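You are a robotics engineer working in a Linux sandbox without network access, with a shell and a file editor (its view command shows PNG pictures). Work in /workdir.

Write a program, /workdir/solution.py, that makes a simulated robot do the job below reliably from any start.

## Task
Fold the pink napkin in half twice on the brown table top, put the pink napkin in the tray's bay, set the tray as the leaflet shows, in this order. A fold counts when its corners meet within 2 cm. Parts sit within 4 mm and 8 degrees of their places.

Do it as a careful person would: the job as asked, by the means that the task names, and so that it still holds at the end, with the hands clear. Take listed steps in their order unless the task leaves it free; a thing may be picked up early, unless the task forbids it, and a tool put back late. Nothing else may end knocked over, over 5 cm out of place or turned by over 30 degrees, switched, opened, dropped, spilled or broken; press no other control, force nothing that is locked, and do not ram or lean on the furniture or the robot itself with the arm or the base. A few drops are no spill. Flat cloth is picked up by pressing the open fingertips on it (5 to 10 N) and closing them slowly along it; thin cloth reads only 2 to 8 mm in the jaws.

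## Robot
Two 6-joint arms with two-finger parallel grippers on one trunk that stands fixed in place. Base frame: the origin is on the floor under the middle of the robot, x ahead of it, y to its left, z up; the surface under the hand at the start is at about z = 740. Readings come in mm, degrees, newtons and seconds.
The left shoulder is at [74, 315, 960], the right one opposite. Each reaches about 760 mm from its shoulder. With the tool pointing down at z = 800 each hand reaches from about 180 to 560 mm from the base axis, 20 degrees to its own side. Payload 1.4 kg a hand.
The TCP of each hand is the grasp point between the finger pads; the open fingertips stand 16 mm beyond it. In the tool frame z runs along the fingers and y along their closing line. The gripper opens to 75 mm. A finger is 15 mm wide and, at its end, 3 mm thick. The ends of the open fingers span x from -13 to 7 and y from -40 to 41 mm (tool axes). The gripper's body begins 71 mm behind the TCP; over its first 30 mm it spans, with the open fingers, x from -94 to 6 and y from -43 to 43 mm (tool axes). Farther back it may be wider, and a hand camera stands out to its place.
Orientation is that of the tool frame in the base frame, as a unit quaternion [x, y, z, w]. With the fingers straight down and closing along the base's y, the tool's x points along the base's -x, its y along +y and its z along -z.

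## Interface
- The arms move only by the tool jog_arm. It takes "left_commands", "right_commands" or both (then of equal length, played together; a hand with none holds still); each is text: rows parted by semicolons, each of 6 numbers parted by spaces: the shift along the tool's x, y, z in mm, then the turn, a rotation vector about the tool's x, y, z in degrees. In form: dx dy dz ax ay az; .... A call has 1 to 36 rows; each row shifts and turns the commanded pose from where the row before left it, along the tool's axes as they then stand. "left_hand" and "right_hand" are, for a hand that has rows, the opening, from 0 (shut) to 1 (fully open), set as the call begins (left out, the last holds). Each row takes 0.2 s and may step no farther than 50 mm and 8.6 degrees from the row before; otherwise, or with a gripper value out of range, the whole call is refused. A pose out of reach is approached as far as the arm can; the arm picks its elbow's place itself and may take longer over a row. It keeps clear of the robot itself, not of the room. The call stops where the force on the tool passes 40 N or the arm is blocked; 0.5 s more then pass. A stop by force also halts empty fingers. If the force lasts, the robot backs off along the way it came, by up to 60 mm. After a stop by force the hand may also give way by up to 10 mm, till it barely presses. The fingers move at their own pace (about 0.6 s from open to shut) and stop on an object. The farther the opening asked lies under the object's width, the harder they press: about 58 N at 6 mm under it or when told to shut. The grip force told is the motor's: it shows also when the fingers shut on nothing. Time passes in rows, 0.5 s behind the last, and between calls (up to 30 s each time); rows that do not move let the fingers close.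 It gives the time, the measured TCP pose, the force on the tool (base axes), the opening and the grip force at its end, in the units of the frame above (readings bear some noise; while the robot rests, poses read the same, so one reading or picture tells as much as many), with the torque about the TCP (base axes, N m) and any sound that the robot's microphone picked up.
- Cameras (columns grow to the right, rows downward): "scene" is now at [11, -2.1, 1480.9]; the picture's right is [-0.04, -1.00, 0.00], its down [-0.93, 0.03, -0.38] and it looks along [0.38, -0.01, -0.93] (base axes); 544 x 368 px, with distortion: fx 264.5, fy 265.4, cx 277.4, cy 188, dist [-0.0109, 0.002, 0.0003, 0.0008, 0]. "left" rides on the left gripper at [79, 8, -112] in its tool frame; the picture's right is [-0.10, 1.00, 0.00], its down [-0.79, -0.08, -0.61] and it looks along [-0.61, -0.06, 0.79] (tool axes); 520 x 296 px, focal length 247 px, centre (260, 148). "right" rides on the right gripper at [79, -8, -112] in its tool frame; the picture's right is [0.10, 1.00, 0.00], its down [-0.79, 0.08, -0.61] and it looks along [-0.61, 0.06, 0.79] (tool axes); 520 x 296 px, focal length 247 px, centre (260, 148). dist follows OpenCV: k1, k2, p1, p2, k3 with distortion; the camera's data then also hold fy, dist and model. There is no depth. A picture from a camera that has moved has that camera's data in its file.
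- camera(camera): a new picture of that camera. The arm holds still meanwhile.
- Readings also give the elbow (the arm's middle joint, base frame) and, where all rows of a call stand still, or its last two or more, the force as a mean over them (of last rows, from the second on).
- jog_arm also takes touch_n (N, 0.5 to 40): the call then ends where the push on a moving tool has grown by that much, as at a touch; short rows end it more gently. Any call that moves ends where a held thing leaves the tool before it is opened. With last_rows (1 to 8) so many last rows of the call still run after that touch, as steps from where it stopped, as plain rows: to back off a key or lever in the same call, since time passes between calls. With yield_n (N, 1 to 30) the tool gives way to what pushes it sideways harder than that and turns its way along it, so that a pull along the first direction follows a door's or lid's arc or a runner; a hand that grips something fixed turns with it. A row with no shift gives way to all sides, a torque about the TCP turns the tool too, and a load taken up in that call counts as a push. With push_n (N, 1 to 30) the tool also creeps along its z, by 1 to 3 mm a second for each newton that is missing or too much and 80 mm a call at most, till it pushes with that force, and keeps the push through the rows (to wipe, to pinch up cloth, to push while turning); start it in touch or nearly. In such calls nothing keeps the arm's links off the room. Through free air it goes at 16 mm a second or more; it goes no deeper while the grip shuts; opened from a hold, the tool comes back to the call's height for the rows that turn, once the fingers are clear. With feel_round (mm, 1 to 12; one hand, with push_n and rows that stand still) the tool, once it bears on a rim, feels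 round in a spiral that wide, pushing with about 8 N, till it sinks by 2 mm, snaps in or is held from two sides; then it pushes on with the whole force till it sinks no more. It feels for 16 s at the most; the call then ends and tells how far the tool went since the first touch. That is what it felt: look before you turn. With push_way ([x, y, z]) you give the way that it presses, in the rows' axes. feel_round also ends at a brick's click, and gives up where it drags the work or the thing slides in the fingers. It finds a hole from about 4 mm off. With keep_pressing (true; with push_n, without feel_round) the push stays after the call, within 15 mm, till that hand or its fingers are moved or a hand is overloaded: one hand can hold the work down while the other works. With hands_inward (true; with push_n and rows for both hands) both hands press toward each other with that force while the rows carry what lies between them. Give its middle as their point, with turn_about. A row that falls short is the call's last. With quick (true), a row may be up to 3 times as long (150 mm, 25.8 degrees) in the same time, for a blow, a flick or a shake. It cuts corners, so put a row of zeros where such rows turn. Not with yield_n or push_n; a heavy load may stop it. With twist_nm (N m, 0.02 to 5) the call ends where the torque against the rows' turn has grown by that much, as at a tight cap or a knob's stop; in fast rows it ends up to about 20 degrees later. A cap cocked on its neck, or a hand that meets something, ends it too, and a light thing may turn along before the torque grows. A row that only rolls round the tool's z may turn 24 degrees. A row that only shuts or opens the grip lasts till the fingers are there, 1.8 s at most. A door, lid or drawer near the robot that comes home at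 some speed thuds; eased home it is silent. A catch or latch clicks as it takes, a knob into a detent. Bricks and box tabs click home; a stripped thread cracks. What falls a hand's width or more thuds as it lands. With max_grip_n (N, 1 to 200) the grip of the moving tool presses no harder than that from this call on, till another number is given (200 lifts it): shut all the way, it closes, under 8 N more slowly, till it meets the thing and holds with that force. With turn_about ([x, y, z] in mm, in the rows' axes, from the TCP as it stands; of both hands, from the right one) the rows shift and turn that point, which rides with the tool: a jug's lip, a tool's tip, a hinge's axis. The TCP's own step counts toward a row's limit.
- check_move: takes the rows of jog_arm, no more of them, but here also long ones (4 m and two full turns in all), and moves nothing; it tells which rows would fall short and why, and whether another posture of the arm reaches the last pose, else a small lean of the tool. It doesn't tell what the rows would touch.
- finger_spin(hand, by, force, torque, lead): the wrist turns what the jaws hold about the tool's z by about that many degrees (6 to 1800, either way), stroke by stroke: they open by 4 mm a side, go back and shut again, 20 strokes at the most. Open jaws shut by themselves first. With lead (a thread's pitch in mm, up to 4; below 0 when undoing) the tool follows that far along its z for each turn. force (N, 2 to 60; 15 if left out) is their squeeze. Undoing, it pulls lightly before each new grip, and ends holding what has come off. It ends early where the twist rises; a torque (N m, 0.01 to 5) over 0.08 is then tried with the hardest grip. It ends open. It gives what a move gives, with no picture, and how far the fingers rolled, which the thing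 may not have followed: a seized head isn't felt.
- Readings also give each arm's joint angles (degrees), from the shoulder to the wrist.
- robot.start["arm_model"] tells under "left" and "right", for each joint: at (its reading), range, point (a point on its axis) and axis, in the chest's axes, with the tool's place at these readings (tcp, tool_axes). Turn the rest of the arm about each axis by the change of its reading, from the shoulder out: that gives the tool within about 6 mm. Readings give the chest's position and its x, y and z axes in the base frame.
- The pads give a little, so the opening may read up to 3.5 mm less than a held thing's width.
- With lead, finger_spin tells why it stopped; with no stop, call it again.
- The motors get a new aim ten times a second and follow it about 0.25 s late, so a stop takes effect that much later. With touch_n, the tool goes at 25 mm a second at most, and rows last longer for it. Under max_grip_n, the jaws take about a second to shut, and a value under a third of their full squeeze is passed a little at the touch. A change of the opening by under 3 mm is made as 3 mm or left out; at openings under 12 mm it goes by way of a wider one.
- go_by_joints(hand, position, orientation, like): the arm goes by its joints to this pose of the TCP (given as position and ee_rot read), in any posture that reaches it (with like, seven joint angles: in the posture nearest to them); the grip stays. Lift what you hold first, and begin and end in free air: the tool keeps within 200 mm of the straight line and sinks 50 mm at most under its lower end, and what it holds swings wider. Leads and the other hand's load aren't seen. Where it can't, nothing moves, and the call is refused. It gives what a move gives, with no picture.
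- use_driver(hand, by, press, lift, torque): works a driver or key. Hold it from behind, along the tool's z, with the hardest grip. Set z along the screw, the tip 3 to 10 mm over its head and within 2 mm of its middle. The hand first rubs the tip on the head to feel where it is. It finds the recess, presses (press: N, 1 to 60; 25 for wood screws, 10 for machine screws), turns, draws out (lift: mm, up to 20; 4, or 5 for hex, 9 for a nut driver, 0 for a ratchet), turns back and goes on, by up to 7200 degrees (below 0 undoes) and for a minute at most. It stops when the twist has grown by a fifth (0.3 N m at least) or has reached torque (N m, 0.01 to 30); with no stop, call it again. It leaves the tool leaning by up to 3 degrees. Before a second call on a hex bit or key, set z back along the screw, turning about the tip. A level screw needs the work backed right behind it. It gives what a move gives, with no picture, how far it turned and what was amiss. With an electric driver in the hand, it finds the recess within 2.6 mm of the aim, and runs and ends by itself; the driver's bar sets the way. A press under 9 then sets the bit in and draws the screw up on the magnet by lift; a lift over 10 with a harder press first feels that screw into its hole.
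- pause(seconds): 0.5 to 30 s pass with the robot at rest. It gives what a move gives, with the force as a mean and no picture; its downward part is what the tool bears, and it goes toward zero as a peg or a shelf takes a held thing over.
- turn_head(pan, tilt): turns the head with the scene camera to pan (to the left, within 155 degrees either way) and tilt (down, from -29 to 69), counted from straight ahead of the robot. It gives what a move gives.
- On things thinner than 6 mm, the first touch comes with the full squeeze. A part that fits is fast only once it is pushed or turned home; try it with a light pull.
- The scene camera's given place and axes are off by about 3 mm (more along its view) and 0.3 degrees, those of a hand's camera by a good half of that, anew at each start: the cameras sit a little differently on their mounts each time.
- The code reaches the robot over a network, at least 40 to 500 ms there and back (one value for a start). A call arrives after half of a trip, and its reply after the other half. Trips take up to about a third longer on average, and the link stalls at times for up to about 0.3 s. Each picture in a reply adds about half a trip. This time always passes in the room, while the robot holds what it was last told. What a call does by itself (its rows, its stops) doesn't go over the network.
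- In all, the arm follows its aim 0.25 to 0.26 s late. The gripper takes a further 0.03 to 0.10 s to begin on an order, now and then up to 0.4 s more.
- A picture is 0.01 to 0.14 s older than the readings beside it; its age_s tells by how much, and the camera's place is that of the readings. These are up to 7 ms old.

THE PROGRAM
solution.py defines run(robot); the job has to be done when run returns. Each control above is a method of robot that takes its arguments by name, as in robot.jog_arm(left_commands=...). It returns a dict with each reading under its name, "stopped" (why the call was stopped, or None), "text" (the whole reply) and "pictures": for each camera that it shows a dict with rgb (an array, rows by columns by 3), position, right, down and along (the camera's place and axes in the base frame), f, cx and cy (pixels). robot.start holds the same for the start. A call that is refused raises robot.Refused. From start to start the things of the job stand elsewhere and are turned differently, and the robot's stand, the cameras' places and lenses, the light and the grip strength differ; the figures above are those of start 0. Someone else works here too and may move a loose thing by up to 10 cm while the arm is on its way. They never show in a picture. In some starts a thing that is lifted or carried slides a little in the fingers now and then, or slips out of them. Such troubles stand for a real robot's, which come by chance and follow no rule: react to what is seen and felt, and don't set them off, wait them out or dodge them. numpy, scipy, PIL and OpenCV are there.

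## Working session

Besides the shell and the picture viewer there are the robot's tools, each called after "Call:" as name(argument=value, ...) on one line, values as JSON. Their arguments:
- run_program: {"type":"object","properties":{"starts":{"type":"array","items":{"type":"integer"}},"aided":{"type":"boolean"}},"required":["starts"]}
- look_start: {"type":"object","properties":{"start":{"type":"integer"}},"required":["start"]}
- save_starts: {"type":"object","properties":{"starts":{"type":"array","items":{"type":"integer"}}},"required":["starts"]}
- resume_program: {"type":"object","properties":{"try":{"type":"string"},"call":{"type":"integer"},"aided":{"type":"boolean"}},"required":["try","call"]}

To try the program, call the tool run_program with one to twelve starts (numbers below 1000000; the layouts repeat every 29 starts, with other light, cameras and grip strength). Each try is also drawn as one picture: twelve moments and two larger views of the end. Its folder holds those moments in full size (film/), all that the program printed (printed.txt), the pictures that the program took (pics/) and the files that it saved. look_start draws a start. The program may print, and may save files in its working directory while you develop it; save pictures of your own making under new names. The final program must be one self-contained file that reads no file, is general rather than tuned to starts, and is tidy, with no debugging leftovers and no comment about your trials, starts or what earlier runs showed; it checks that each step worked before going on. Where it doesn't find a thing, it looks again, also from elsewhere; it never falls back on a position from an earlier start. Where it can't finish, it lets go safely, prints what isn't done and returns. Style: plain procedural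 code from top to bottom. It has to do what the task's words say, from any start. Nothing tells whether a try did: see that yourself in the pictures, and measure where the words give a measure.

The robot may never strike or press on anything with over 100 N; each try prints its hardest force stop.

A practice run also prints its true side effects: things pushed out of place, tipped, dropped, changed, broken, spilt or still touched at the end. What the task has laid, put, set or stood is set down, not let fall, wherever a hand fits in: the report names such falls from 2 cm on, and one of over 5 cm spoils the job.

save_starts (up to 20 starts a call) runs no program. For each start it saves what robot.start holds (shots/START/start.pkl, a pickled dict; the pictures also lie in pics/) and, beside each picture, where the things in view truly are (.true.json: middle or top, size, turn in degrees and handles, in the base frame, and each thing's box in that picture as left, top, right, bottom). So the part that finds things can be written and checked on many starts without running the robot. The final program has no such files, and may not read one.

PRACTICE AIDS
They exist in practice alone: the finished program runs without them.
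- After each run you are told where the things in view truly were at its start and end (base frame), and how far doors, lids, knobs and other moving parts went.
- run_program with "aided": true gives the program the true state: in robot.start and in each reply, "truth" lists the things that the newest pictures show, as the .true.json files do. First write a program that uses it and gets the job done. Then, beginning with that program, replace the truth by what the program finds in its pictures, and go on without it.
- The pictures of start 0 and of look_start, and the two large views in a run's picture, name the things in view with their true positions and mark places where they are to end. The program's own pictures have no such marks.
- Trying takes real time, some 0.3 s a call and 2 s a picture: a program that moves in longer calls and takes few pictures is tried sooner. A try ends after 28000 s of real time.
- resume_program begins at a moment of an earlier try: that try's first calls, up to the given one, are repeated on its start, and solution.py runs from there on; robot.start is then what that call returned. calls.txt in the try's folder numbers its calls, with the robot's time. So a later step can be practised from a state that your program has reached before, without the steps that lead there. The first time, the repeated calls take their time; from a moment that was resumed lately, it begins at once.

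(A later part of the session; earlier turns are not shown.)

```bash
cd /workdir/dev; wc -l src/*.py; cat build.sh exp.sh; cat src/10_core.py src/20_plan.py
```

```text
   296 src/10_core.py
   209 src/20_plan.py
   195 src/30_vision.py
   123 src/34_find.py
   110 src/36_things.py
   196 src/38_survey.py
   446 src/40_napkin.py
   484 src/50_parts.py
   122 src/60_main.py
  2181 total
#!/bin/bash
# build.sh            -> final
# [CK="glob of checkpoints"] build.sh dev [exp]  -> with the logging wrapper (and an experiment)
cd /workdir/dev
cat src/*.py > lib.py
if [ "$1" = dev ]; then shift
  { cat lib.py; echo "CK=["; if [ -n "$CK" ]; then (cd ../runs; for f in $CK; do echo "'$(base64 -w0 $f)',"; done); fi; echo "]"; cat devwrap.py "$@"; } > ../solution.py
else grep -v '# DEV$' lib.py > ../solution.py; fi
python3 -m py_compile ../solution.py
#!/bin/bash
# exp.sh "ck glob" script "python lines"
cd /workdir/dev; echo "$3" > params.py; CK="$1" ./build.sh dev $2 params.py
"""Fold the napkin twice, lay it in the tray's bay, then set the tray as the leaflet shows.

Lengths are in mm and angles in degrees. A pose is a 4 x 4 matrix in the base frame.
"""
from itertools import product
from types import SimpleNamespace as Record

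import cv2
import numpy as np
from numpy.linalg import inv, norm
from scipy.ndimage import gaussian_filter1d, map_coordinates, maximum_filter1d
from scipy.optimize import least_squares
from scipy.spatial.transform import Rotation

TABLE = 740.0
SIDE = {'left': 1, 'right': -1}
OTHER = {'left': 'right', 'right': 'left'}
X, Y, Z = 0, 1, 2
UP = np.array([0.0, 0.0, 1.0])
JAWS = 75.0
FINGERTIP = np.array([0.0, 0.0, 16.0])
CAMERA = np.array([79.0, 0.0, -112.0])
JOINT_STIFFNESS = np.array([1.4, 1.4, 1.4, 0.19, 0.19, 0.19])  # N m a degree
JOINT_RANGE = np.array([[-148, 173], [-88, 118], [22, 175], [-88, 88], [2, 178], [-118, 118]])

ARM = {}
WORLD = Record(things=[], wood={}, bay_top=20.0, surveyed=False)


class Mishap(Exception):
    """A step has gone wrong."""


class Crowded(Mishap):
    """A step cannot be planned for lack of room."""


# ---------------------------------------------------------------- poses

def shift(by):
    by = np.asarray(by, float)
    pose = np.zeros(by.shape[:-1] + (4, 4)) + np.eye(4)
    pose[..., :3, 3] = by
    return pose


def turn(axis, angle):
    angle = np.radians(angle)
    i, j = (axis + 1) % 3, (axis + 2) % 3
    pose = np.zeros(np.shape(angle) + (4, 4)) + np.eye(4)
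    pose[..., i, i] = pose[..., j, j] = np.cos(angle)
    pose[..., j, i] = np.sin(angle)
    pose[..., i, j] = -np.sin(angle)
    return pose


def step_pose(step):
    """The pose of a shift and a rotation vector."""
    pose = shift(step[..., :3])
    pose[..., :3, :3] = Rotation.from_rotvec(np.radians(step[..., 3:])).as_matrix()
    return pose


def pose_step(pose):
    return np.r_[pose[:3, 3], np.degrees(Rotation.from_matrix(pose[:3, :3]).as_rotvec())]


def tool_pose(point, yaw, pitch, roll=0.0):
    """Fingers down, then swung forward by pitch toward the heading yaw."""
    return shift(point) @ turn(Z, yaw) @ turn(Y, 180 - np.asarray(pitch)) @ turn(Z, roll)


def place_of(pose):
    return pose[..., :3, 3]


def carried(pose, points):
    return points @ np.swapaxes(pose[..., :3, :3], -1, -2) + pose[..., None, :3, 3]


def raised(pose, height):
    return shift(height * UP) @ pose


def heading(vector):
    return np.degrees(np.arctan2(vector[..., 1], vector[..., 0]))


def level(angle):
    angle = np.radians(angle)
    return np.stack([np.cos(angle), np.sin(angle), 0 * angle], -1)


def unit(vector):
    return vector / (norm(vector, axis=-1, keepdims=True) + 1e-9)


def line(start, end, pace=28.0, count=None):
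    """Poses from start (left out) to end, pace mm or a fifth as many degrees apart."""
    step = pose_step(inv(start) @ end)
    count = count or int(max(norm(step[:3]), 5 * norm(step[3:])) / pace) + 1
    return start @ step_pose(np.outer(np.arange(1, count + 1) / count, step))


def lines(poses, pace=28.0):
    return np.concatenate([line(a, b, pace) for a, b in zip(poses, poses[1:])])


# ---------------------------------------------------------------- kinematics

def root(hand):
    return np.array([60.0, 300.0 * SIDE[hand], 960.0])


def chain(hand, joints):
    """Poses of elbow, wrist, knuckle and tool."""
    side, q = SIDE[hand], np.moveaxis(joints, -1, 0)
    shoulder = shift(root(hand)) @ turn(Z, -side * q[0]) @ shift([20, 0, 0])
    elbow = shoulder @ turn(Y, q[1]) @ shift([0, 0, 264])
    wrist = elbow @ turn(Y, q[2] - 90) @ shift([245, 0, 60])
    knuckle = wrist @ turn(Y, q[3]) @ shift([74, 0, 0])
    flange = knuckle @ turn(Z, side * (q[4] - 90)) @ turn(X, -side * q[5])
    return elbow, wrist, knuckle, flange @ shift([166.3, 0, -44]) @ turn(Y, 90)


def joints_for(hand, pose):
    """Joint angles of a tool pose; out of reach, the elbow's angle leaves its range."""
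    side = SIDE[hand]
    knuckle = place_of(pose @ shift([-44, 0, -166.3])) - root(hand)
    yaw = heading(knuckle)
    flange = turn(Z, -yaw) @ pose @ turn(Y, -90)
    swing = np.degrees(np.arcsin(np.clip(flange[..., 1, 0], -1, 1)))
    dip = np.arctan2(-flange[..., 2, 0], flange[..., 0, 0])
    roll = np.degrees(np.arctan2(-flange[..., 1, 2], flange[..., 1, 1]))
    out = norm(knuckle[..., :2], axis=-1) - 20 - 74 * np.cos(dip)
    up = knuckle[..., 2] + 74 * np.sin(dip)
    upper, fore, span = 264.0, np.hypot(245, 60), np.hypot(out, up)
    lift = np.arccos(np.clip((upper ** 2 + span ** 2 - fore ** 2) / (2 * upper * span), -1, 1))
    bend = np.arccos(np.clip((span ** 2 - upper ** 2 - fore ** 2) / (2 * upper * fore), -1, 1))
    shoulder = np.degrees(np.arctan2(out, up) - lift)
    elbow = np.degrees(bend + np.arctan2(60, 245))
    wrist = np.degrees(dip) - shoulder - elbow + 90
    return np.stack([-side * yaw, shoulder, elbow, wrist, 90 + side * swing, -side * roll], -1)


def motor_angles(hand, pose):
    """What the motors read when the tool truly has this pose."""
    errors = ARM[hand].errors
    return joints_for(hand, shift(-errors[6:9]) @ pose) - errors[:6]


def true_pose(hand, joints, errors):
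    return shift(errors[6:9]) @ chain(hand, joints + errors[:6])[-1]


def leeway(hand, pose):
    """The least angle that a joint has left to its limit."""
    joints = motor_angles(hand, pose)
    return np.minimum(joints - JOINT_RANGE[:, 0], JOINT_RANGE[:, 1] - joints).min(-1)


def bearing(hand, point):
    return heading(np.asarray(point) - root(hand))


def tool(hand):
    return true_pose(hand, ARM[hand].joints, ARM[hand].errors)


# ---------------------------------------------------------------- motion

def start_arms(reply):
    """errors: joint offsets, shift of the arm's root and shift of its camera on the mount.

    goal is the pose last wanted, and aim the pose commanded for it. The joints trail that by sag,
    and by play against their way. push is the force that the hand is to exert.
    """
    for hand in SIDE:
        ARM[hand] = Record(errors=np.zeros(12), sag=np.zeros(6), way=np.zeros(6), push=np.zeros(3),
                           load=None, play=np.array([0.25, 0.7, 0.5, 0.45, 0.45, 0.3]))
    take_readings(reply)
    for hand, arm in ARM.items():
        arm.aim = arm.goal = chain(hand, arm.joints)[-1]


def take_readings(reply):
    for hand, arm in ARM.items():
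        pose = shift(reply[hand + '_position'])
        pose[:3, :3] = Rotation.from_quat(reply[hand + '_ee_rot']).as_matrix()
        arm.joints = joints_for(hand, pose)
        arm.width = reply[hand + '_gripper_width']
        arm.squeeze = reply[hand + '_grasp_force']
        arm.force = np.array(reply[hand + '_ft_force'])
    return reply


def jog(rows, **options):
    for hand, steps in rows.items():
        options[hand + '_commands'] = ';'.join(' '.join('%.3f' % v for v in row) for row in steps)
    return take_readings(WORLD.robot.jog_arm(**options))


def lead_for(hand, joints, force):
    """How far the soft joints must be led for the load's foot or the fingertips to push with this force."""
    end = ARM[hand].load.pose if ARM[hand].load else shift(FINGERTIP)
    places = place_of(chain(hand, joints + 0.01 * np.eye(7, 6))[-1] @ end)
    return (places[:6] - places[6]) @ force / np.radians(10) / JOINT_STIFFNESS


def rows_for(hand, poses, onward):
    """Rows that take the tool through these poses, leading each joint by what it trails.

    The way of each joint counts from where it is or, going onward, from its last goal.
    """
    arm, rows = ARM[hand], []
    before = motor_angles(hand, arm.goal) if onward else arm.joints
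    arm.goal = poses[-1]
    for joints in motor_angles(hand, poses):
        arm.way = np.where(abs(joints - before) > 0.03, np.sign(joints - before), arm.way)
        lead = arm.sag + arm.play * arm.way + lead_for(hand, joints, arm.push)
        step = pose_step(inv(arm.aim) @ chain(hand, joints + lead)[-1])
        step = (step / max(1, norm(step[:3]) / 49, norm(step[3:]) / 8.4)).round(3)
        arm.aim = arm.aim @ step_pose(step)
        rows.append(step)
        before = joints
    return rows


def follow(paths, free=True, onward=False, **options):
    """Play a path for each hand. In free air, learn how far the joints trail."""
    count = max(len(path) for path in paths.values()) + 1
    paths = {hand: np.array(path)[np.minimum(np.arange(count), len(path) - 1)]
             for hand, path in paths.items()}
    for part in np.array_split(np.arange(count), (count + 35) // 36):
        reply = jog({hand: rows_for(hand, path[part], onward) for hand, path in paths.items()}, **options)
        short = 'out of reach' in reply['text']
        for hand in paths:
            arm = ARM[hand]
            if reply['stopped']:
                arm.aim = chain(hand, arm.joints)[-1]
            elif short:
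                dbg('SHORT', [l for l in reply['text'].split('\n') if 'out of reach' in l])  # DEV
                renew_aim(hand)
        for arm in ARM.values():
            if arm.load and not holds_load(arm):
                raise Mishap('the %s has slipped out' % arm.load.kind)
        if reply['stopped'] and (free or 'left the tool' in reply['stopped']):
            raise Mishap(reply['stopped'])
        if reply['stopped'] or short:
            return False
    for hand, path in paths.items():
        arm = ARM[hand]
        miss = np.clip(motor_angles(hand, path[-1]) - arm.joints, -2, 2) * free
        arm.sag = np.clip(arm.sag + 0.8 * miss, -5, 5)
        arm.play = np.clip(arm.play + 0.2 * np.clip(miss, -0.5, 0.5) * arm.way, 0.1, 1.3)
    return True


def holds_load(arm):
    return arm.width > max(1.5, 0.4 * arm.load.width)


def settle(goals, within=1.0):
    """Correct the hands until they read their goals."""
    for _ in range(4):
        misses = {hand: pose_step(inv(goal) @ tool(hand)) for hand, goal in goals.items()}
        off = {hand: [goals[hand]] for hand, miss in misses.items()
               if max(norm(miss[:3]), 2.5 * norm(miss[3:])) > within}
        if not off or not follow(off):
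            return


def glide(hand, goal, pace=28.0, within=None, **options):
    """Go straight to a pose."""
    done = follow({hand: line(tool(hand), goal, pace)}, **options)
    if done and within:
        settle({hand: goal}, within)
    return done


def open_to(hand, width, rows=3, **options):
    jog({hand: np.zeros((rows, 6))}, **{hand + '_hand': float(np.clip(width / JAWS, 0, 1))}, **options)


def renew_aim(hand):
    """Calls that press or stop change the commanded pose; set it anew, in free air."""
    arm = ARM[hand]
    aim = chain(hand, arm.joints)[-1]
    try:
        take_readings(WORLD.robot.go_by_joints(
            hand=hand, position=place_of(aim).tolist(), like=np.insert(arm.joints, 2, 0).tolist(),
            orientation=Rotation.from_matrix(aim[:3, :3]).as_quat().tolist()))
    except WORLD.robot.Refused:
        return
    arm.aim, arm.sag = aim, np.zeros(6)


# ---------------------------------------------------------------- shapes and free space

# The round things as (height, radius) from the foot up.
PROFILE = {
    'flute': [(0, 19), (20, 19), (65, 22.5), (85, 22.5), (118, 20.5)],
    'sleeve': [(0, 30.3), (44, 30.3)],
    'bottle': [(0, 26), (95, 26), (130, 15.5), (146, 12.7), (168, 12.3), (171, 13.6), (184, 13.6)],
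    'vase': [(0, 16), (48, 16), (70, 7.7), (84, 9.2)],
    'rose': [(0, 2.7), (100, 2.7), (108, 16.5), (116, 11)],
    'block': [(0, 39), (43, 39)],
}
# A finger's sections as (z, least x, thickness) in the tool frame.
FINGER = np.array([(16, -9, 3), (4, -17, 4.5), (-8, -27, 7), (-20, -40, 11), (-32, -55, 16),
                   (-44, -74, 22), (-56, -88, 24), (-68, -88, 24)], float)
# Middles of the balls that make up the wrist, in the knuckle's frame.
KNUCKLE = np.array([(-37, 0, 0), (-37, 0, 45), (0, 0, 35), (0, 0, 60)], float)
TABLE_HALF = np.array([370.0, 640.0])
# In the tray's frame, whose origin lies on the table under its middle.
TRAY_HALF, TRAY_FLOOR = np.array([140.0, 132.0]), 8.0
RAIL_FRONT, RAIL_TOP = 63.7, 28.0
HOLE_X = 101.9
HOLES = {'left flute': (102.0, 19.7), 'sleeve': (32.0, 30.7), 'vase': (-39.05, 16.73),
         'right flute': (-102.0, 19.7)}


def height_of(kind):
    return PROFILE[kind][-1][0]


def radius_at(kind, height):
    return np.interp(height, *np.transpose(PROFILE[kind]))


def finger_points(width, side):
    return np.array([(x, side * (width / 2 + out), z) for z, least, thick in FINGER
                     for x in np.linspace(least, 6, int((6 - least) / 16) + 2)
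                     for out in (0, thick)])


def hand_balls(width):
    """The gripper with its camera as balls (x, y, z, radius) in the tool frame."""
    balls = [(*point, 0) for side in (1, -1) for point in finger_points(width, side)]
    balls += [(x, y, -76, 14) for x in (-80, -56, -32, -8) for y in (-32, -11, 11, 32)]
    balls += [(-44, 0, z, 34) for z in (-105, -135)] + [(-44, 0, -166, 45)]
    balls += [(x, 0, -132, 9) for x in (0, 20, 40, 60)]
    balls += [(x, y, z, 11) for x, z in ((77, -127), (94, -114), (98, -120), (82, -133))
              for y in (-20, 0, 20)]
    return np.array(balls, float)


def load_balls(load):
    """What the hand holds as balls in the tool frame."""
    heights = np.linspace(0, height_of(load.kind), int(height_of(load.kind) / 20) + 2)
    points = [radius_at(load.kind, z) * level(angle) + z * UP
              for z in heights for angle in range(0, 360, 36)]
    return np.c_[carried(load.pose, np.array(points)), np.zeros(len(points))]


def gap_to_thing(thing, points):
    local = (points - place_of(thing.pose)) @ thing.pose[:3, :3]
    along = local[..., 2]
    aside = np.hypot(local[..., 0], local[..., 1]) - radius_at(thing.kind, along)
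    beyond = np.maximum(-along, along - height_of(thing.kind))
    return np.where((aside > 0) & (beyond > 0), np.hypot(aside, beyond), np.maximum(aside, beyond))


def gap_to_box(pose, low, high, points):
    local = (points - place_of(pose)) @ pose[:3, :3]
    return np.maximum(low - local, local - high).max(-1)


def gap_to_edge(points):
    """How far points lie within the table's top."""
    return (TABLE_HALF - abs(points[..., :2] - WORLD.table[:2])).min(-1)


def ground_at(points):
    """How high over the table a thing rests at these points."""
    local = carried(inv(WORLD.tray), points)
    on_tray = (abs(local[..., :2]) < TRAY_HALF).all(-1)
    return on_tray * np.where(local[..., 0] > RAIL_FRONT, RAIL_TOP, WORLD.bay_top / 2)


def gap_to_fittings(points):
    """Distance to the robot's base plate, the leaflet and the tray."""
    gaps = [gap_to_box(np.eye(4), [-200, -430, 850], [160, 430, 872], points),
            gap_to_box(WORLD.leaflet @ turn(Y, 36), [0, -215, -20], [200, 215, 335], points),
            gap_to_box(WORLD.tray, [*-TRAY_HALF, -9], [RAIL_FRONT, TRAY_HALF[1], WORLD.bay_top], points),
            gap_to_box(WORLD.tray, [RAIL_FRONT, -TRAY_HALF[1], -9], [*TRAY_HALF, RAIL_TOP], points)]
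    return np.min(gaps, 0)


def body_points(hand, poses, width, load=None):
    """Middles and radii of the balls that make up hand, load and forearm at each pose."""
    balls = hand_balls(width)
    if load is not None:
        balls = np.vstack([balls, load_balls(load)])
    elbow, wrist, knuckle, _ = chain(hand, joints_for(hand, poses))
    forearm = np.stack([place_of(wrist + share * (elbow - wrist)) for share in (0, 0.2, 0.4, 0.7)], -2)
    links = [carried(poses, balls[:, :3]), forearm, carried(knuckle, KNUCKLE)]
    return np.concatenate(links, -2), np.r_[balls[:, 3], np.full(4 + len(KNUCKLE), 43)]


def gap_between(first, second):
    """The least distance between two sets of balls."""
    (points, radii), (others, other_radii) = ((p[..., r > 0, :], r[r > 0]) for p, r in (first, second))
    spans = norm(points[..., :, None, :] - others[..., None, :, :], axis=-1)
    return (spans - radii[:, None] - other_radii).min((-1, -2))


def clearance(hand, poses, width=JAWS, load=None, but=(), table=0.0, fittings=0.0, other=None, slack=2):
    """Room around the arm at each pose. The table and the fittings count as that much farther.

    The other hand stands where it is, or at the poses given.
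    """
    points, radii = body_points(hand, poses, width, load)
    gaps = [points[..., 2] - TABLE + table, gap_to_fittings(points) + fittings]
    gaps += [gap_to_thing(thing, points) for thing in WORLD.things
             if not any(thing is one for one in but)]
    room = (np.min(gaps, 0) - radii).min(-1)
    elbow = place_of(chain(hand, joints_for(hand, poses))[0])
    upper_arm = root(hand) + np.array([[0, -60], [0, 0], [0.2, 0], [0.4, 0], [0.6, 0]]) @ np.stack([elbow - root(hand), 0 * elbow + UP], -2)
    room = np.minimum(room, gap_between((points[..., :-8, :], radii[:-8]), (upper_arm, np.full(5, 58))))
    other = tool(OTHER[hand]) if other is None else other
    if norm(place_of(poses) - place_of(other), axis=-1).min(initial=999) < 500:
        room = np.minimum(room, gap_between((points, radii), body_points(OTHER[hand], other, width)))
    return np.where(leeway(hand, poses) > slack, room, -99)


def route(hand, goal, room):
    """The shortest way, keeping low with a load, that leaves this much room."""
    arm, start = ARM[hand], tool(hand)
    ends = place_of(np.array([start, goal]))
    end_room = clearance(hand, np.array([start, goal]), arm.width, arm.load, table=12, slack=-99)
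    end_room = np.maximum(end_room, [-40, -8]) - 2
    rng, slack = np.random.default_rng(len(WORLD.things)), min(2, leeway(hand, start) - 1)
    ways = [(0, [start, goal])]
    # Half way there, as the crow flies or as the joints go: the wrist may have to turn the long way round.
    middles = line(start, goal, count=2)[0], chain(hand, (joints_for(hand, start) + joints_for(hand, goal)) / 2)[-1]
    for spread in rng.uniform(0, 1, 1500):
        top = ends[:, 2].min() + rng.uniform(0, 300) * spread ** 0.5
        way = [start]
        for share, pose in zip((0, 0.5, 1), (start, middles[rng.integers(2)], goal)):
            point = place_of(pose) + rng.normal(0, (130 if share == 0.5 else 35) * spread, 3)
            point[2] = max(top, place_of(pose)[2])
            if arm.load is None and share != 0.5:
                pose = pose @ turn(Y, rng.normal(0, 25 * spread)) @ turn(Z, rng.normal(0, 25 * spread))
            way.append(shift(point - place_of(pose)) @ pose)
        way.append(goal)
        length = norm(np.diff(place_of(np.array(way)), axis=0), axis=1).sum()
        ways.append((length + 150 * spread + (4 * (top - ends[:, 2].min()) if arm.load else 0), way))
    for _, way in sorted(ways, key=lambda entry: entry[0]):
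        if leeway(hand, np.array(way[1:])).min() < slack:
            continue
        path = lines(way, 16)
        from_ends = norm(place_of(path)[:, None] - ends, axis=-1)
        need = end_room + 0.12 * from_ends + np.clip(-10 - end_room, 0, 0.4 * from_ends)
        need = np.minimum(room, need.min(1))
        if all((clearance(hand, path[k::4], arm.width, arm.load, table=12, slack=slack) >= need[k::4]).all()
               for k in range(min(4, len(path)))):
            return way
    return None


def travel(hand, goal, within=None, rooms=(25, 15, 8, 2), **options):
    """Go to a pose around all that stands on the table, if there is a way."""
    for room in rooms:
        way = route(hand, goal, room)
        if way:
            follow({hand: lines(way, 18 if ARM[hand].load else 32)}, **options)
            if within:
                settle({hand: goal}, within)
            return True
    return False


def reach_for(hand, goal, within=2.0, **options):
    if not travel(hand, goal, within, **options):
        raise Mishap('the %s hand finds no way' % hand)


def parking_pose(hand):
    return tool_pose([230, 480 * SIDE[hand], 1020], 45 * SIDE[hand], 20)


def park(hand):
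    """Take the hand up and out of the head camera's view."""
    if norm(place_of(tool(hand) - parking_pose(hand))) > 30:
        reach_for(hand, parking_pose(hand), None, rooms=(25, 15, 8, 0, -8))
        renew_aim(hand)


def park_both():
    for hand in sorted(SIDE, key=lambda hand: -tool(hand)[2, 3]):
        park(hand)


def rise_from_start():
    """Before anything is known: straight up, then aside, high above the table."""
    ways = {}
    for hand in SIDE:
        start = tool(hand)
        high = tool_pose([*place_of(start)[:2], 1025], bearing(hand, place_of(start)) / 2, 20)
        ways[hand] = lines([start, high, parking_pose(hand)])
    follow(ways, left_hand=1.0, right_hand=1.0)
    for hand in SIDE:
        renew_aim(hand)
```

```bash
cd /workdir/dev; cat src/40_napkin.py
```

```text
# ---------------------------------------------------------------- the napkin: what all steps share

NAPKIN = 324.0
PINCH_WIDTH = 50.0
FLAPS = (42.0, 45.0)


def flat_pose(point, yaw):
    return shift([point[0], point[1], TABLE]) @ turn(Z, yaw)


def napkin_outline():
    """Points on the napkin's outline, as far as the head camera sees it."""
    view = look('scene')
    return on_plane(view, napkin_edge(view), TABLE + 2)


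def find_napkin():
    for _ in range(3):
        park_both()
        outline = napkin_outline()
        if len(outline) > 60:
            return outline
    raise Mishap('the napkin is not to be seen')


def expect_napkin(outline):
    """Make sure that the napkin still lies within this outline."""
    gaps = norm(napkin_outline()[:, None] - outline, axis=-1).min(1)
    dbg('still', len(gaps), np.percentile(gaps, 75) if len(gaps) else -1)  # DEV
    if len(gaps) > 30 and np.percentile(gaps, 75) > 10:
        raise Mishap('the napkin has been moved')


def edge_at(points, axis, way, low=-999, high=999):
    """Where an outline ends along an axis, going this way, between two values of the other axis."""
    reach = way * points[(points[:, 1 - axis] > low) & (points[:, 1 - axis] < high), axis]
    return way * np.median(reach[reach > np.percentile(reach, 97) - 14]) if len(reach) > 3 else np.nan


def sure(*measures):
    if np.isnan(measures).any():
        raise Mishap('an edge of the napkin is not to be seen')
    return measures


def napkin_frame(outline):
    """The level pose in the middle of the near edge, with the napkin's depth and width."""
    frame = flat_pose(outline.mean(0), (cv2.minAreaRect(outline[:, :2].astype(np.float32))[2] + 45) % 90 - 45)
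    for _ in range(2):
        local = carried(inv(frame), outline)
        right, left = (edge_at(local, Y, way) for way in (-1, 1))
        inner = (right + left) / 2
        nears = sure(edge_at(local, X, -1, right, inner), edge_at(local, X, -1, inner, left))
        skew = np.degrees(2 * (nears[0] - nears[1]) / (left - right))
        frame = frame @ shift([np.mean(nears), inner, 0]) @ turn(Z, skew)
    return frame, edge_at(carried(inv(frame), outline), X, 1), left - right


def tip_pose(point, yaw, pitch):
    """The tool pose whose fingertips touch down at this point."""
    pose = tool_pose(point, yaw, pitch)
    lean = (UP @ pose[..., :3, :3])[..., :1]
    return pose @ shift(np.array([1.5, 0, 0]) - FINGERTIP + np.clip(lean / 0.1, -1, 1) * [7.5, 0, 0])


def fingertips(hand):
    return place_of(tool(hand) @ shift(FINGERTIP - [1.5, 0, 0]))


def leaning(pose, toward, angle):
    """The pose with the hand leant over toward a heading, about its fingertips."""
    tip = shift(place_of(pose @ shift(FINGERTIP))) @ turn(Z, toward)
    return tip @ turn(Y, angle) @ inv(tip) @ pose


def eased(hand, path):
    """The path with the hand leant toward its shoulder wherever the joints need that."""
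    tilts, back = np.arange(0, 56, 4), bearing(hand, place_of(path)) + 180
    slack = np.minimum(leeway(hand, leaning(path, back, tilts[:, None])), 8)
    need = gaussian_filter1d(maximum_filter1d(tilts[slack.argmax(0)], 7).astype(float), 1.3)
    return leaning(path, back, need)


def room_for_both(paths, width=12):
    apart = gap_between(*(body_points(hand, paths[hand][::2], width) for hand in SIDE)).min()
    return min(apart - 12, *(clearance(hand, paths[hand][::2], width, table=20, other=paths[OTHER[hand]][::2]).min()
                             for hand in SIDE))


def room_on_table(frame, low, high):
    """How far a patch keeps from the table's edge and from all that stands on the table."""
    points = carried(frame, np.array(list(product(*np.linspace(low, high, 12).T, [8]))))
    gaps = [gap_to_edge(points), gap_to_fittings(points)]
    return np.min(gaps + [gap_to_thing(thing, points) for thing in WORLD.things])


def approach(hand, pose, width, height=25):
    reach_for(hand, raised(pose, height), 1.5, max_grip_n=200, **{hand + '_hand': width / JAWS})


def lift_off(hands, height=22):
    for hand in hands:
        ARM[hand].push = np.zeros(3)
    follow({hand: line(tool(hand), raised(tool(hand), height), count=5) for hand in hands}, free=False)
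    for hand in hands:
        renew_aim(hand)


def holds_cloth(hand):
    return 1.0 < ARM[hand].width < 14


def expect_cloth(*hands):
    if not all(map(holds_cloth, hands)):
        raise Mishap('the fingers have missed the napkin')


def draw_off(width, ways):
    """Open the fingers to this width and take them off the cloth by way of these shifts."""
    jog({hand: np.zeros((3, 6)) for hand in ways}, **{hand + '_hand': width / JAWS for hand in ways})
    paths = {hand: lines([ARM[hand].goal] + [shift(by) @ ARM[hand].goal for by in way], 7) for hand, way in ways.items()}
    follow({hand: eased(hand, path) if leeway(hand, path).min() < 1 else path for hand, path in paths.items()})


# ---------------------------------------------------------------- turning it over, and the first fold

def pinch(grips, force):
    """Press the open fingertips on the cloth and close them along it."""
    follow({hand: line(tool(hand), raised(grip, 8), count=4) for hand, grip in grips.items()})
    follow({hand: line(raised(grip, 8), raised(grip, -2), count=4) for hand, grip in grips.items()}, free=False)
    for hand in grips:
        ARM[hand].push = -force * UP
    follow({hand: [raised(grip, -2)] for hand, grip in grips.items()}, free=False)
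    jog({hand: np.zeros((14, 6)) for hand in grips}, push_n=force, **{hand + '_hand': 0.0 for hand in grips})
    lift_off(grips, 12)
    r4('pinched')  # DEV


def pinch_with_both(grips):
    """A hand that misses tries again with another opening, while the other one keeps its hold."""
    pinch(grips, 7)
    for width, inward in ((60, 0), (42, 5), (68, 9)):
        missed = {hand: grip @ shift([-inward, 0, 0]) for hand, grip in grips.items() if not holds_cloth(hand)}
        for hand, grip in missed.items():
            glide(hand, raised(grip, 25), 6, within=2, **{hand + '_hand': width / JAWS})
        if missed:
            pinch(missed, 9)
    expect_cloth(*grips)


def line_across(outline, rows):
    """The level pose in the middle of a line, and its length. Its ends lie this far from the near edge."""
    near, _, width = napkin_frame(outline)
    local, ends = carried(inv(near), outline), []
    for side, row in zip((1, -1), rows):
        x = edge_at(local, X, -1, *sorted(side * (width / 2 - np.array([14, 50])))) + row
        ends.append(sure(x, edge_at(local, Y, side, x - 25, x + 25), 0))
    left, right = carried(near, np.array(ends))
    return flat_pose((left + right) / 2, heading(left - right) - 90), norm(left - right)


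def lay_paths(start, end, width, keys, lean, pitches):
    """Paths that lift the napkin by a line across it and lay it down again, this line leading.

    The keys are (x from the end, height, rows) on the way.
    """
    paths = {}
    for (hand, side), pitch in zip(SIDE.items(), pitches):
        grip = tip_pose([0, side * (width / 2 - 11), 1], -90 * side, pitch)
        held = leaning(shift([0, side * max(2, 160 - width / 2), 0]) @ grip, 180, lean)
        poses = [start @ raised(grip, 12)] + [end @ shift([x, 0, height]) @ held for x, height, _ in keys]
        legs = [line(*leg, count=key[2]) for *leg, key in zip(poses, poses[1:], keys)]
        paths[hand] = np.concatenate([[start @ grip], eased(hand, np.concatenate(legs))])
    return paths


def plan_lay(start, ends, width, keys_to, leans, pitches):
    """Paths that leave the hands room. Of ends, leans and pitches, the first ones are the best."""
    choices = []
    for hand, side in SIDE.items():
        grips = start @ tip_pose(np.tile([0, side * (width / 2 - 11), 1.0], (len(pitches), 1)), -90 * side, pitches)
        room = clearance(hand, np.array([grips, raised(grips, 25)]), PINCH_WIDTH, table=20,
                         other=parking_pose(OTHER[hand]), slack=3)
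        choices.append(pitches[room.min(0) > 7])
    options = product(enumerate(ends[:8]), enumerate(leans), product(choices[0], choices[1][:2]))
    for (_, end), (_, lean), pair in sorted(options, key=lambda one: one[0][0] + 3 * one[1][0] + norm(one[2]) / 4):
        paths = lay_paths(start, end, width, keys_to(end), lean, pair)
        if room_for_both(paths) > 7:
            dbg('lay', pose_step(end)[[0, 1, 5]], np.array(pair), lean, keys_to(end)[1][0])  # DEV
            return paths
    raise Crowded('the hands have no room beside the napkin')


def lift_and_lay(outline, paths, last_rows):
    """Before the last rows the hands stop, so that the napkin hangs still."""
    for hand, path in paths.items():
        approach(hand, path[0], PINCH_WIDTH)
    expect_napkin(outline)
    pinch_with_both({hand: path[0] for hand, path in paths.items()})
    follow({hand: path[1:-last_rows] for hand, path in paths.items()})
    r4('hang')  # DEV
    follow({hand: path[-last_rows:] for hand, path in paths.items()})
    r4('laid')  # DEV


def places_to_lay(near, goal_x, low, high, rate):
    """Level poses in line with the napkin whose patch has room, the best rated first."""
    ends = [near @ shift([goal_x - near[0, 3] + x, y, 0]) @ turn(Z, yaw)
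            for x, y, yaw in product(range(-40, 81, 20), range(-8, 25, 8), (0, -heading(near[:3, 0])))]
    rooms = np.array([room_on_table(end, low, high) for end in ends])
    rated = [(rate(end) + min(room, 15), end) for end, room in zip(ends, rooms) if room > -2]
    return [end for _, end in sorted(rated, key=lambda entry: -entry[0])]


def turn_napkin_over(pitches):
    """Its corners nest best when the folds are made from its other side.

    It is lifted close to its near edge and laid down away from the robot. A flap stays on top.
    """
    outline = find_napkin()
    start, width = line_across(outline, FLAPS)
    hang = 251
    goal_x = max(WORLD.table[0] - TABLE_HALF[0] + 22 + hang, 550)
    dbg('line', pose_step(start)[[0, 1, 5]], width)  # DEV

    def keys_to(end):
        return ((start[0, 3] - end[0, 3] + 80, hang + 45, 20), (-hang - 50, hang + 45, 10),
                (-hang - 35, hang + 10, 6), (-40, 14, 27), (0, 7, 6))

    ends = places_to_lay(start, goal_x, (-hang - 5, -width / 2), (22, width / 2),
                         lambda end: -0.2 * abs(end[0, 3] - goal_x))
    lift_and_lay(outline, plan_lay(start, ends, width, keys_to, (0, 15, 30), pitches), 33)
    draw_off(16, {hand: ([12, 0, 3], [12, 0, 48]) for hand in SIDE})


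def first_fold(pitches):
    outline = find_napkin()
    start, width = line_across(outline, [NAPKIN / 2] * 2)
    dbg('line', pose_step(start)[[0, 1, 5]], width, 'depth', napkin_frame(outline)[1])  # DEV

    def keys_to(end):
        trail = np.clip(WORLD.leaflet[0, 3] - end[0, 3] - 5, 165, 220)
        return ((start[0, 3] - end[0, 3], 185, 12), (trail, 176, 10), (0.88 * trail, 160, 5),
                (0.72 * trail, 147, 5), (0.42 * trail, 80, 9), (0, 7, 15))

    def rate(end):
        return min(hold_room(end @ shift([-10, -width / 2, 0])), 14) - 0.1 * abs(end[0, 3] - 385)

    ends = places_to_lay(start, 380, (-14, -width / 2), (NAPKIN / 2, width / 2), rate)
    lift_and_lay(outline, plan_lay(start, ends, width, keys_to, (30, 15), pitches), 34)
    draw_off(16, {hand: ([-30, 0, 3], [-30, 0, 48]) for hand in SIDE})


# ---------------------------------------------------------------- the second fold

# Where the left hand takes the strip, from the right end of its crease, and where the right hand
# takes it, from the corners at that end: (across, along).
CREASE_HOLD, CORNER_HOLD = np.array([16.0, 36, 0]), np.array([-28.0, 22, 0])
RUN_UP = 40.0
LAST_ROWS = 8


def scoop_pose(point, yaw, lean, width, swing=0):
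    """The hand on its side, with its lower fingertip at this point."""
    pose = tool_pose(point, yaw, lean, 90) @ turn(Y, swing) @ shift([1.5, width / 2, -16])
    return raised(pose, point[2] - carried(pose, finger_points(width, -1))[:, 2].min())


def hold_poses(strip, corner=(155, 0, 0)):
    """Where the left hand scoops the crease, and where the right one goes under the end and stops."""
    return (strip @ scoop_pose(CREASE_HOLD, -20, 40, 30),
            strip @ scoop_pose([55, CORNER_HOLD[1] + 6, 0], 102, 40, 50, -15),
            strip @ scoop_pose(corner + CORNER_HOLD, 102, 40, 50, -15))


def hold_room(strip):
    crease, entry, corner = hold_poses(strip)
    left = np.array([shift(-RUN_UP * strip[:3, 0]) @ crease, crease])
    right = np.array([shift(-30 * strip[:3, 1] + 8 * UP) @ entry, corner])
    return min(clearance(hand, poses, 40, table=20, other=parking_pose(OTHER[hand])).min()
               for hand, poses in zip(SIDE, (left, right)))


def feel_table(hand, pose):
    """Touch down at a pose on the table. Gives how much higher the table seems there."""
    follow({hand: line(tool(hand), raised(pose, -10), count=8)}, free=False)
    return carried(tool(hand), finger_points(ARM[hand].width, -1))[:, 2].min() - TABLE


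def slide_to(hand, goal):
    """Slide a fingertip along just over the table, making up step by step for what the joints lag."""
    lead = np.zeros(3)
    for pose in [*line(raised(tool(hand), goal[2, 3] - tool(hand)[2, 3]), goal, 6.5), goal]:
        follow({hand: [shift(lead) @ pose]}, free=False, onward=True)
        lead = np.clip(lead + 0.6 * place_of(pose - tool(hand)), -7, 7)
        dbg('  slide', I(place_of(pose - tool(hand))))  # DEV


def clamp(hand, pose, width):
    """Bring the upper finger down on what lies on the lower one."""
    follow({hand: line(pose, pose @ shift([0, 6 - width / 2, 0]), count=3)}, free=False, **{hand + '_hand': 12 / JAWS})
    open_to(hand, 0, 4)
    expect_cloth(hand)


def corner_of(points, near, ways):
    """The outermost corner of an outline near a point, looking these ways along x and y."""
    close = points[norm(points[:, :2] - near[:2], axis=1) < 45]
    if len(close) < 8:
        return None
    reach = close[:, :2] @ ways
    return (close[reach > reach.max() - 3].mean(0) + [*ways, 0]) * [1, 1, 0]


def lift_near_edge(outline, frame, grip):
    """The left hand scoops the near edge and lifts it. Gives the pose at which it took hold."""
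    across, along = frame[:3, 0], frame[:3, 1]
    approach('left', shift(-RUN_UP * across) @ grip, 30, 18)
    expect_napkin(outline)
    grip = raised(grip, feel_table('left', shift(-RUN_UP * across) @ grip) + 1.5)
    slide_to('left', grip)
    clamp('left', raised(grip, 1.5), 30)
    r4('crease')  # DEV
    held = tool('left')
    glide('left', shift(42 * UP + 12 * along + 10 * across) @ leaning(held, heading(along), 30), 8)
    return held


def reach_under(outside, entry, grip, left_goal):
    """The right hand goes under all layers of the lifted end, and takes them as the left one comes down."""
    start = shift(outside + 8 * UP) @ entry
    approach('right', start, 50)
    peep('before')  # DEV
    follow({'right': lines([tool('right'), start, raised(entry, 3)], 7)})
    height = feel_table('right', entry) + 2
    glide('right', raised(entry, height), 6)
    follow({'right': line(tool('right'), raised(grip, height), count=16),
            'left': line(tool('left'), left_goal, count=16)})
    peep('under')  # DEV
    clamp('right', raised(grip, height), 50)
    r4('corner')  # DEV


def carry_path(hand, strip, goal):
    """An arc over the strip's middle. The left hand rolls, as when turning a page, as far as its wrist allows."""
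    start, angles, yaw = fingertips(hand), np.linspace(0, np.pi, 37)[1:], heading(strip[:3, 0])
    shares = 0.35 * (1 - np.cos(angles)) + 0.3 * angles / np.pi
    points = start + np.outer(shares, goal - start) + np.outer((0.35 * norm(goal - start) - 20) * np.sin(angles), UP)
    if hand == 'left':
        rolls = np.arange(-75, -44, 5)
        slack = leeway(hand, tool_pose(np.tile(goal + 25 * UP, (len(rolls), 1)), yaw - 20, 42, rolls))
        roll, turned = rolls[np.minimum(slack, 9).argmax()], np.clip((angles / np.pi - 0.05) / 0.73, 0, 1)
        poses = tool_pose(points, yaw - 20, 40 + 15 * np.sin(angles), 90 + (roll - 90) * turned)
    else:
        poses = tool_pose(points, yaw + 102, 40 - 25 * shares, 90) @ turn(Y, -15)
    return eased(hand, poses @ shift([1.5, 0, 0] - FINGERTIP))


def second_fold():
    outline = find_napkin()
    near = napkin_frame(outline)[0]
    local = carried(inv(near), outline)
    right, left = sure(*(edge_at(local, Y, way, 40, 140) for way in (-1, 1)))
    crease, far = sure(*(edge_at(local, X, way, right + 12, right + 50) for way in (-1, 1)))
    strip = near @ shift([crease - 4, right, 0])
    across, along = strip[:3, 0], strip[:3, 1]
    corner = np.array(sure(far - crease + 4, edge_at(local, Y, -1, far - 40, far - 8) - right, 0))
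    dbg('strip', pose_step(strip)[[0, 1, 5]], 'corner', corner[:2], corner_of(carried(inv(strip), outline), corner, (1, -1)), left - right, 'c', carried(inv(strip), C())[:, :2].ravel().astype(int))  # DEV
    crease_grip, entry, corner_grip = hold_poses(strip, corner)
    reach_under(-32 * along, entry, corner_grip, raised(lift_near_edge(outline, strip, crease_grip), 4))
    holds = {hand: carried(inv(strip), fingertips(hand)[None])[0] - corner for hand in SIDE}

    # Pull the strip taut and toward the right arm.
    pull = np.clip(strip[1, 3] + NAPKIN - 110, 22, 110)
    follow({hand: lines([tool(hand), raised(tool(hand), 25), shift(35 * UP - (pull + more) * along) @ tool(hand)], 7)
            for hand, more in zip(SIDE, (0, 10))})
    expect_cloth(*SIDE)

    # Stop before the last stretch, to see the corners that are to be met.
    pulled = (corner + holds['right'] - carried(inv(strip), fingertips('right')[None])[0])[Y]
    guess = np.array([corner[0] - 7, left - right - pulled - 8, 0])
    goals = carried(strip, guess + [[holds['left'][0], -51, 24], [holds['right'][0] + 2, -holds['right'][1], 12]])
    paths = {hand: carry_path(hand, strip, goal) for hand, goal in zip(SIDE, goals)}
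    follow({hand: path[:-LAST_ROWS] for hand, path in paths.items()})
    view = look('right')
    target = corner_of(carried(inv(strip), on_plane(view, napkin_edge(view), TABLE + 2)), guess, (1, 1))
    dbg('end', target, 'guess', guess[:2], 'c', carried(inv(strip), C())[:, :2].ravel().astype(int), 'holds', holds['left'][:2], holds['right'][:2])  # DEV
    change = strip[:3, :3] @ (0 * UP if target is None or norm(target - guess) > 15 else target - guess)
    changes = shift(np.outer(np.minimum(np.arange(1, LAST_ROWS + 1) / 5, 1), change))
    follow({hand: changes @ path[-LAST_ROWS:] for hand, path in paths.items()})
    expect_cloth(*SIDE)
    r4('landed')  # DEV
    dbg('tips', I(fingertips('right') - C()[0]), I(fingertips('left') - C()[0]), 'miss', *[I(fingertips(h) - g - change) for h, g in zip(SIDE, goals)])  # DEV
    draw_off(14, {'left': (-32 * across + 8 * UP, -36 * across + 50 * UP)})
    r4('alone')  # DEV
    draw_off(24, {'right': (11 * UP, 50 * UP)})
    look('right')  # DEV


# ---------------------------------------------------------------- into the bay

BAY = np.array([-35.0, 0, TRAY_FLOOR])
BITE = 38.0


def drag_path(grip, goal):
    """Into line with the bay and low over its wall, so that the napkin trails flat behind its crease."""
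    along = WORLD.tray[:3, 1]
    run, high = place_of(grip - goal) @ along, raised(goal, 12)
    keys = [grip, shift(30 * UP - 25 * along) @ grip, shift(0.55 * run * along) @ high, shift(50 * along) @ high, goal]
    return eased('right', lines(keys, 9))


def lies_in_bay(outline):
    return np.percentile(carried(inv(WORLD.tray), outline)[:, Y], 90) < TRAY_HALF[Y]


def put_napkin_in_bay():
    """The left hand lifts the folded corner; the right one takes the middle of the crease and draws it in."""
    outline = find_napkin()
    find_tray_again(look('scene'))
    if lies_in_bay(outline):
        return
    right = sure(edge_at(outline, Y, -1))[0]
    near, far = sure(*(edge_at(outline, X, way, right + 45, right + 120) for way in (-1, 1)))
    edge, crease = sure(edge_at(outline, X, -1, right + 20, right + 55), edge_at(outline, Y, -1, near + 50, far - 50))
    corner, middle = flat_pose([edge - 4, right], 0), flat_pose([(near + far) / 2 - 3, crease], 0)
    dbg('quarter', place_of(corner), place_of(middle), far - near, edge_at(outline, Y, 1) - crease)  # DEV
    across, along = corner[:3, 0], corner[:3, 1]
    grip = middle @ scoop_pose([0, BITE, 0], 96, 50, 50, -8)
    held = lift_near_edge(outline, corner, corner @ scoop_pose([16, 28, 0], -20, 40, 30))
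    reach_under(-(BITE + 14) * along, grip, grip, raised(leaning(held, 90, 30), 10))
    draw_off(16, {'left': (-28 * across + 4 * UP, -28 * across + 45 * UP)})
    r4('alone')  # DEV

    goal = WORLD.tray @ shift(BAY + [0, -NAPKIN / 4 - 3, 20]) @ inv(middle) @ grip @ shift([0, -19, 0])
    follow({'right': drag_path(tool('right'), goal)})
    expect_cloth('right')
    r4('there')  # DEV
    draw_off(46, {'right': (8 * UP - 34 * along, 60 * UP - 40 * along)})
    WORLD.bay_top = 36.0
    if not lies_in_bay(find_napkin()):
        raise Mishap('the napkin has not come into the bay')
```

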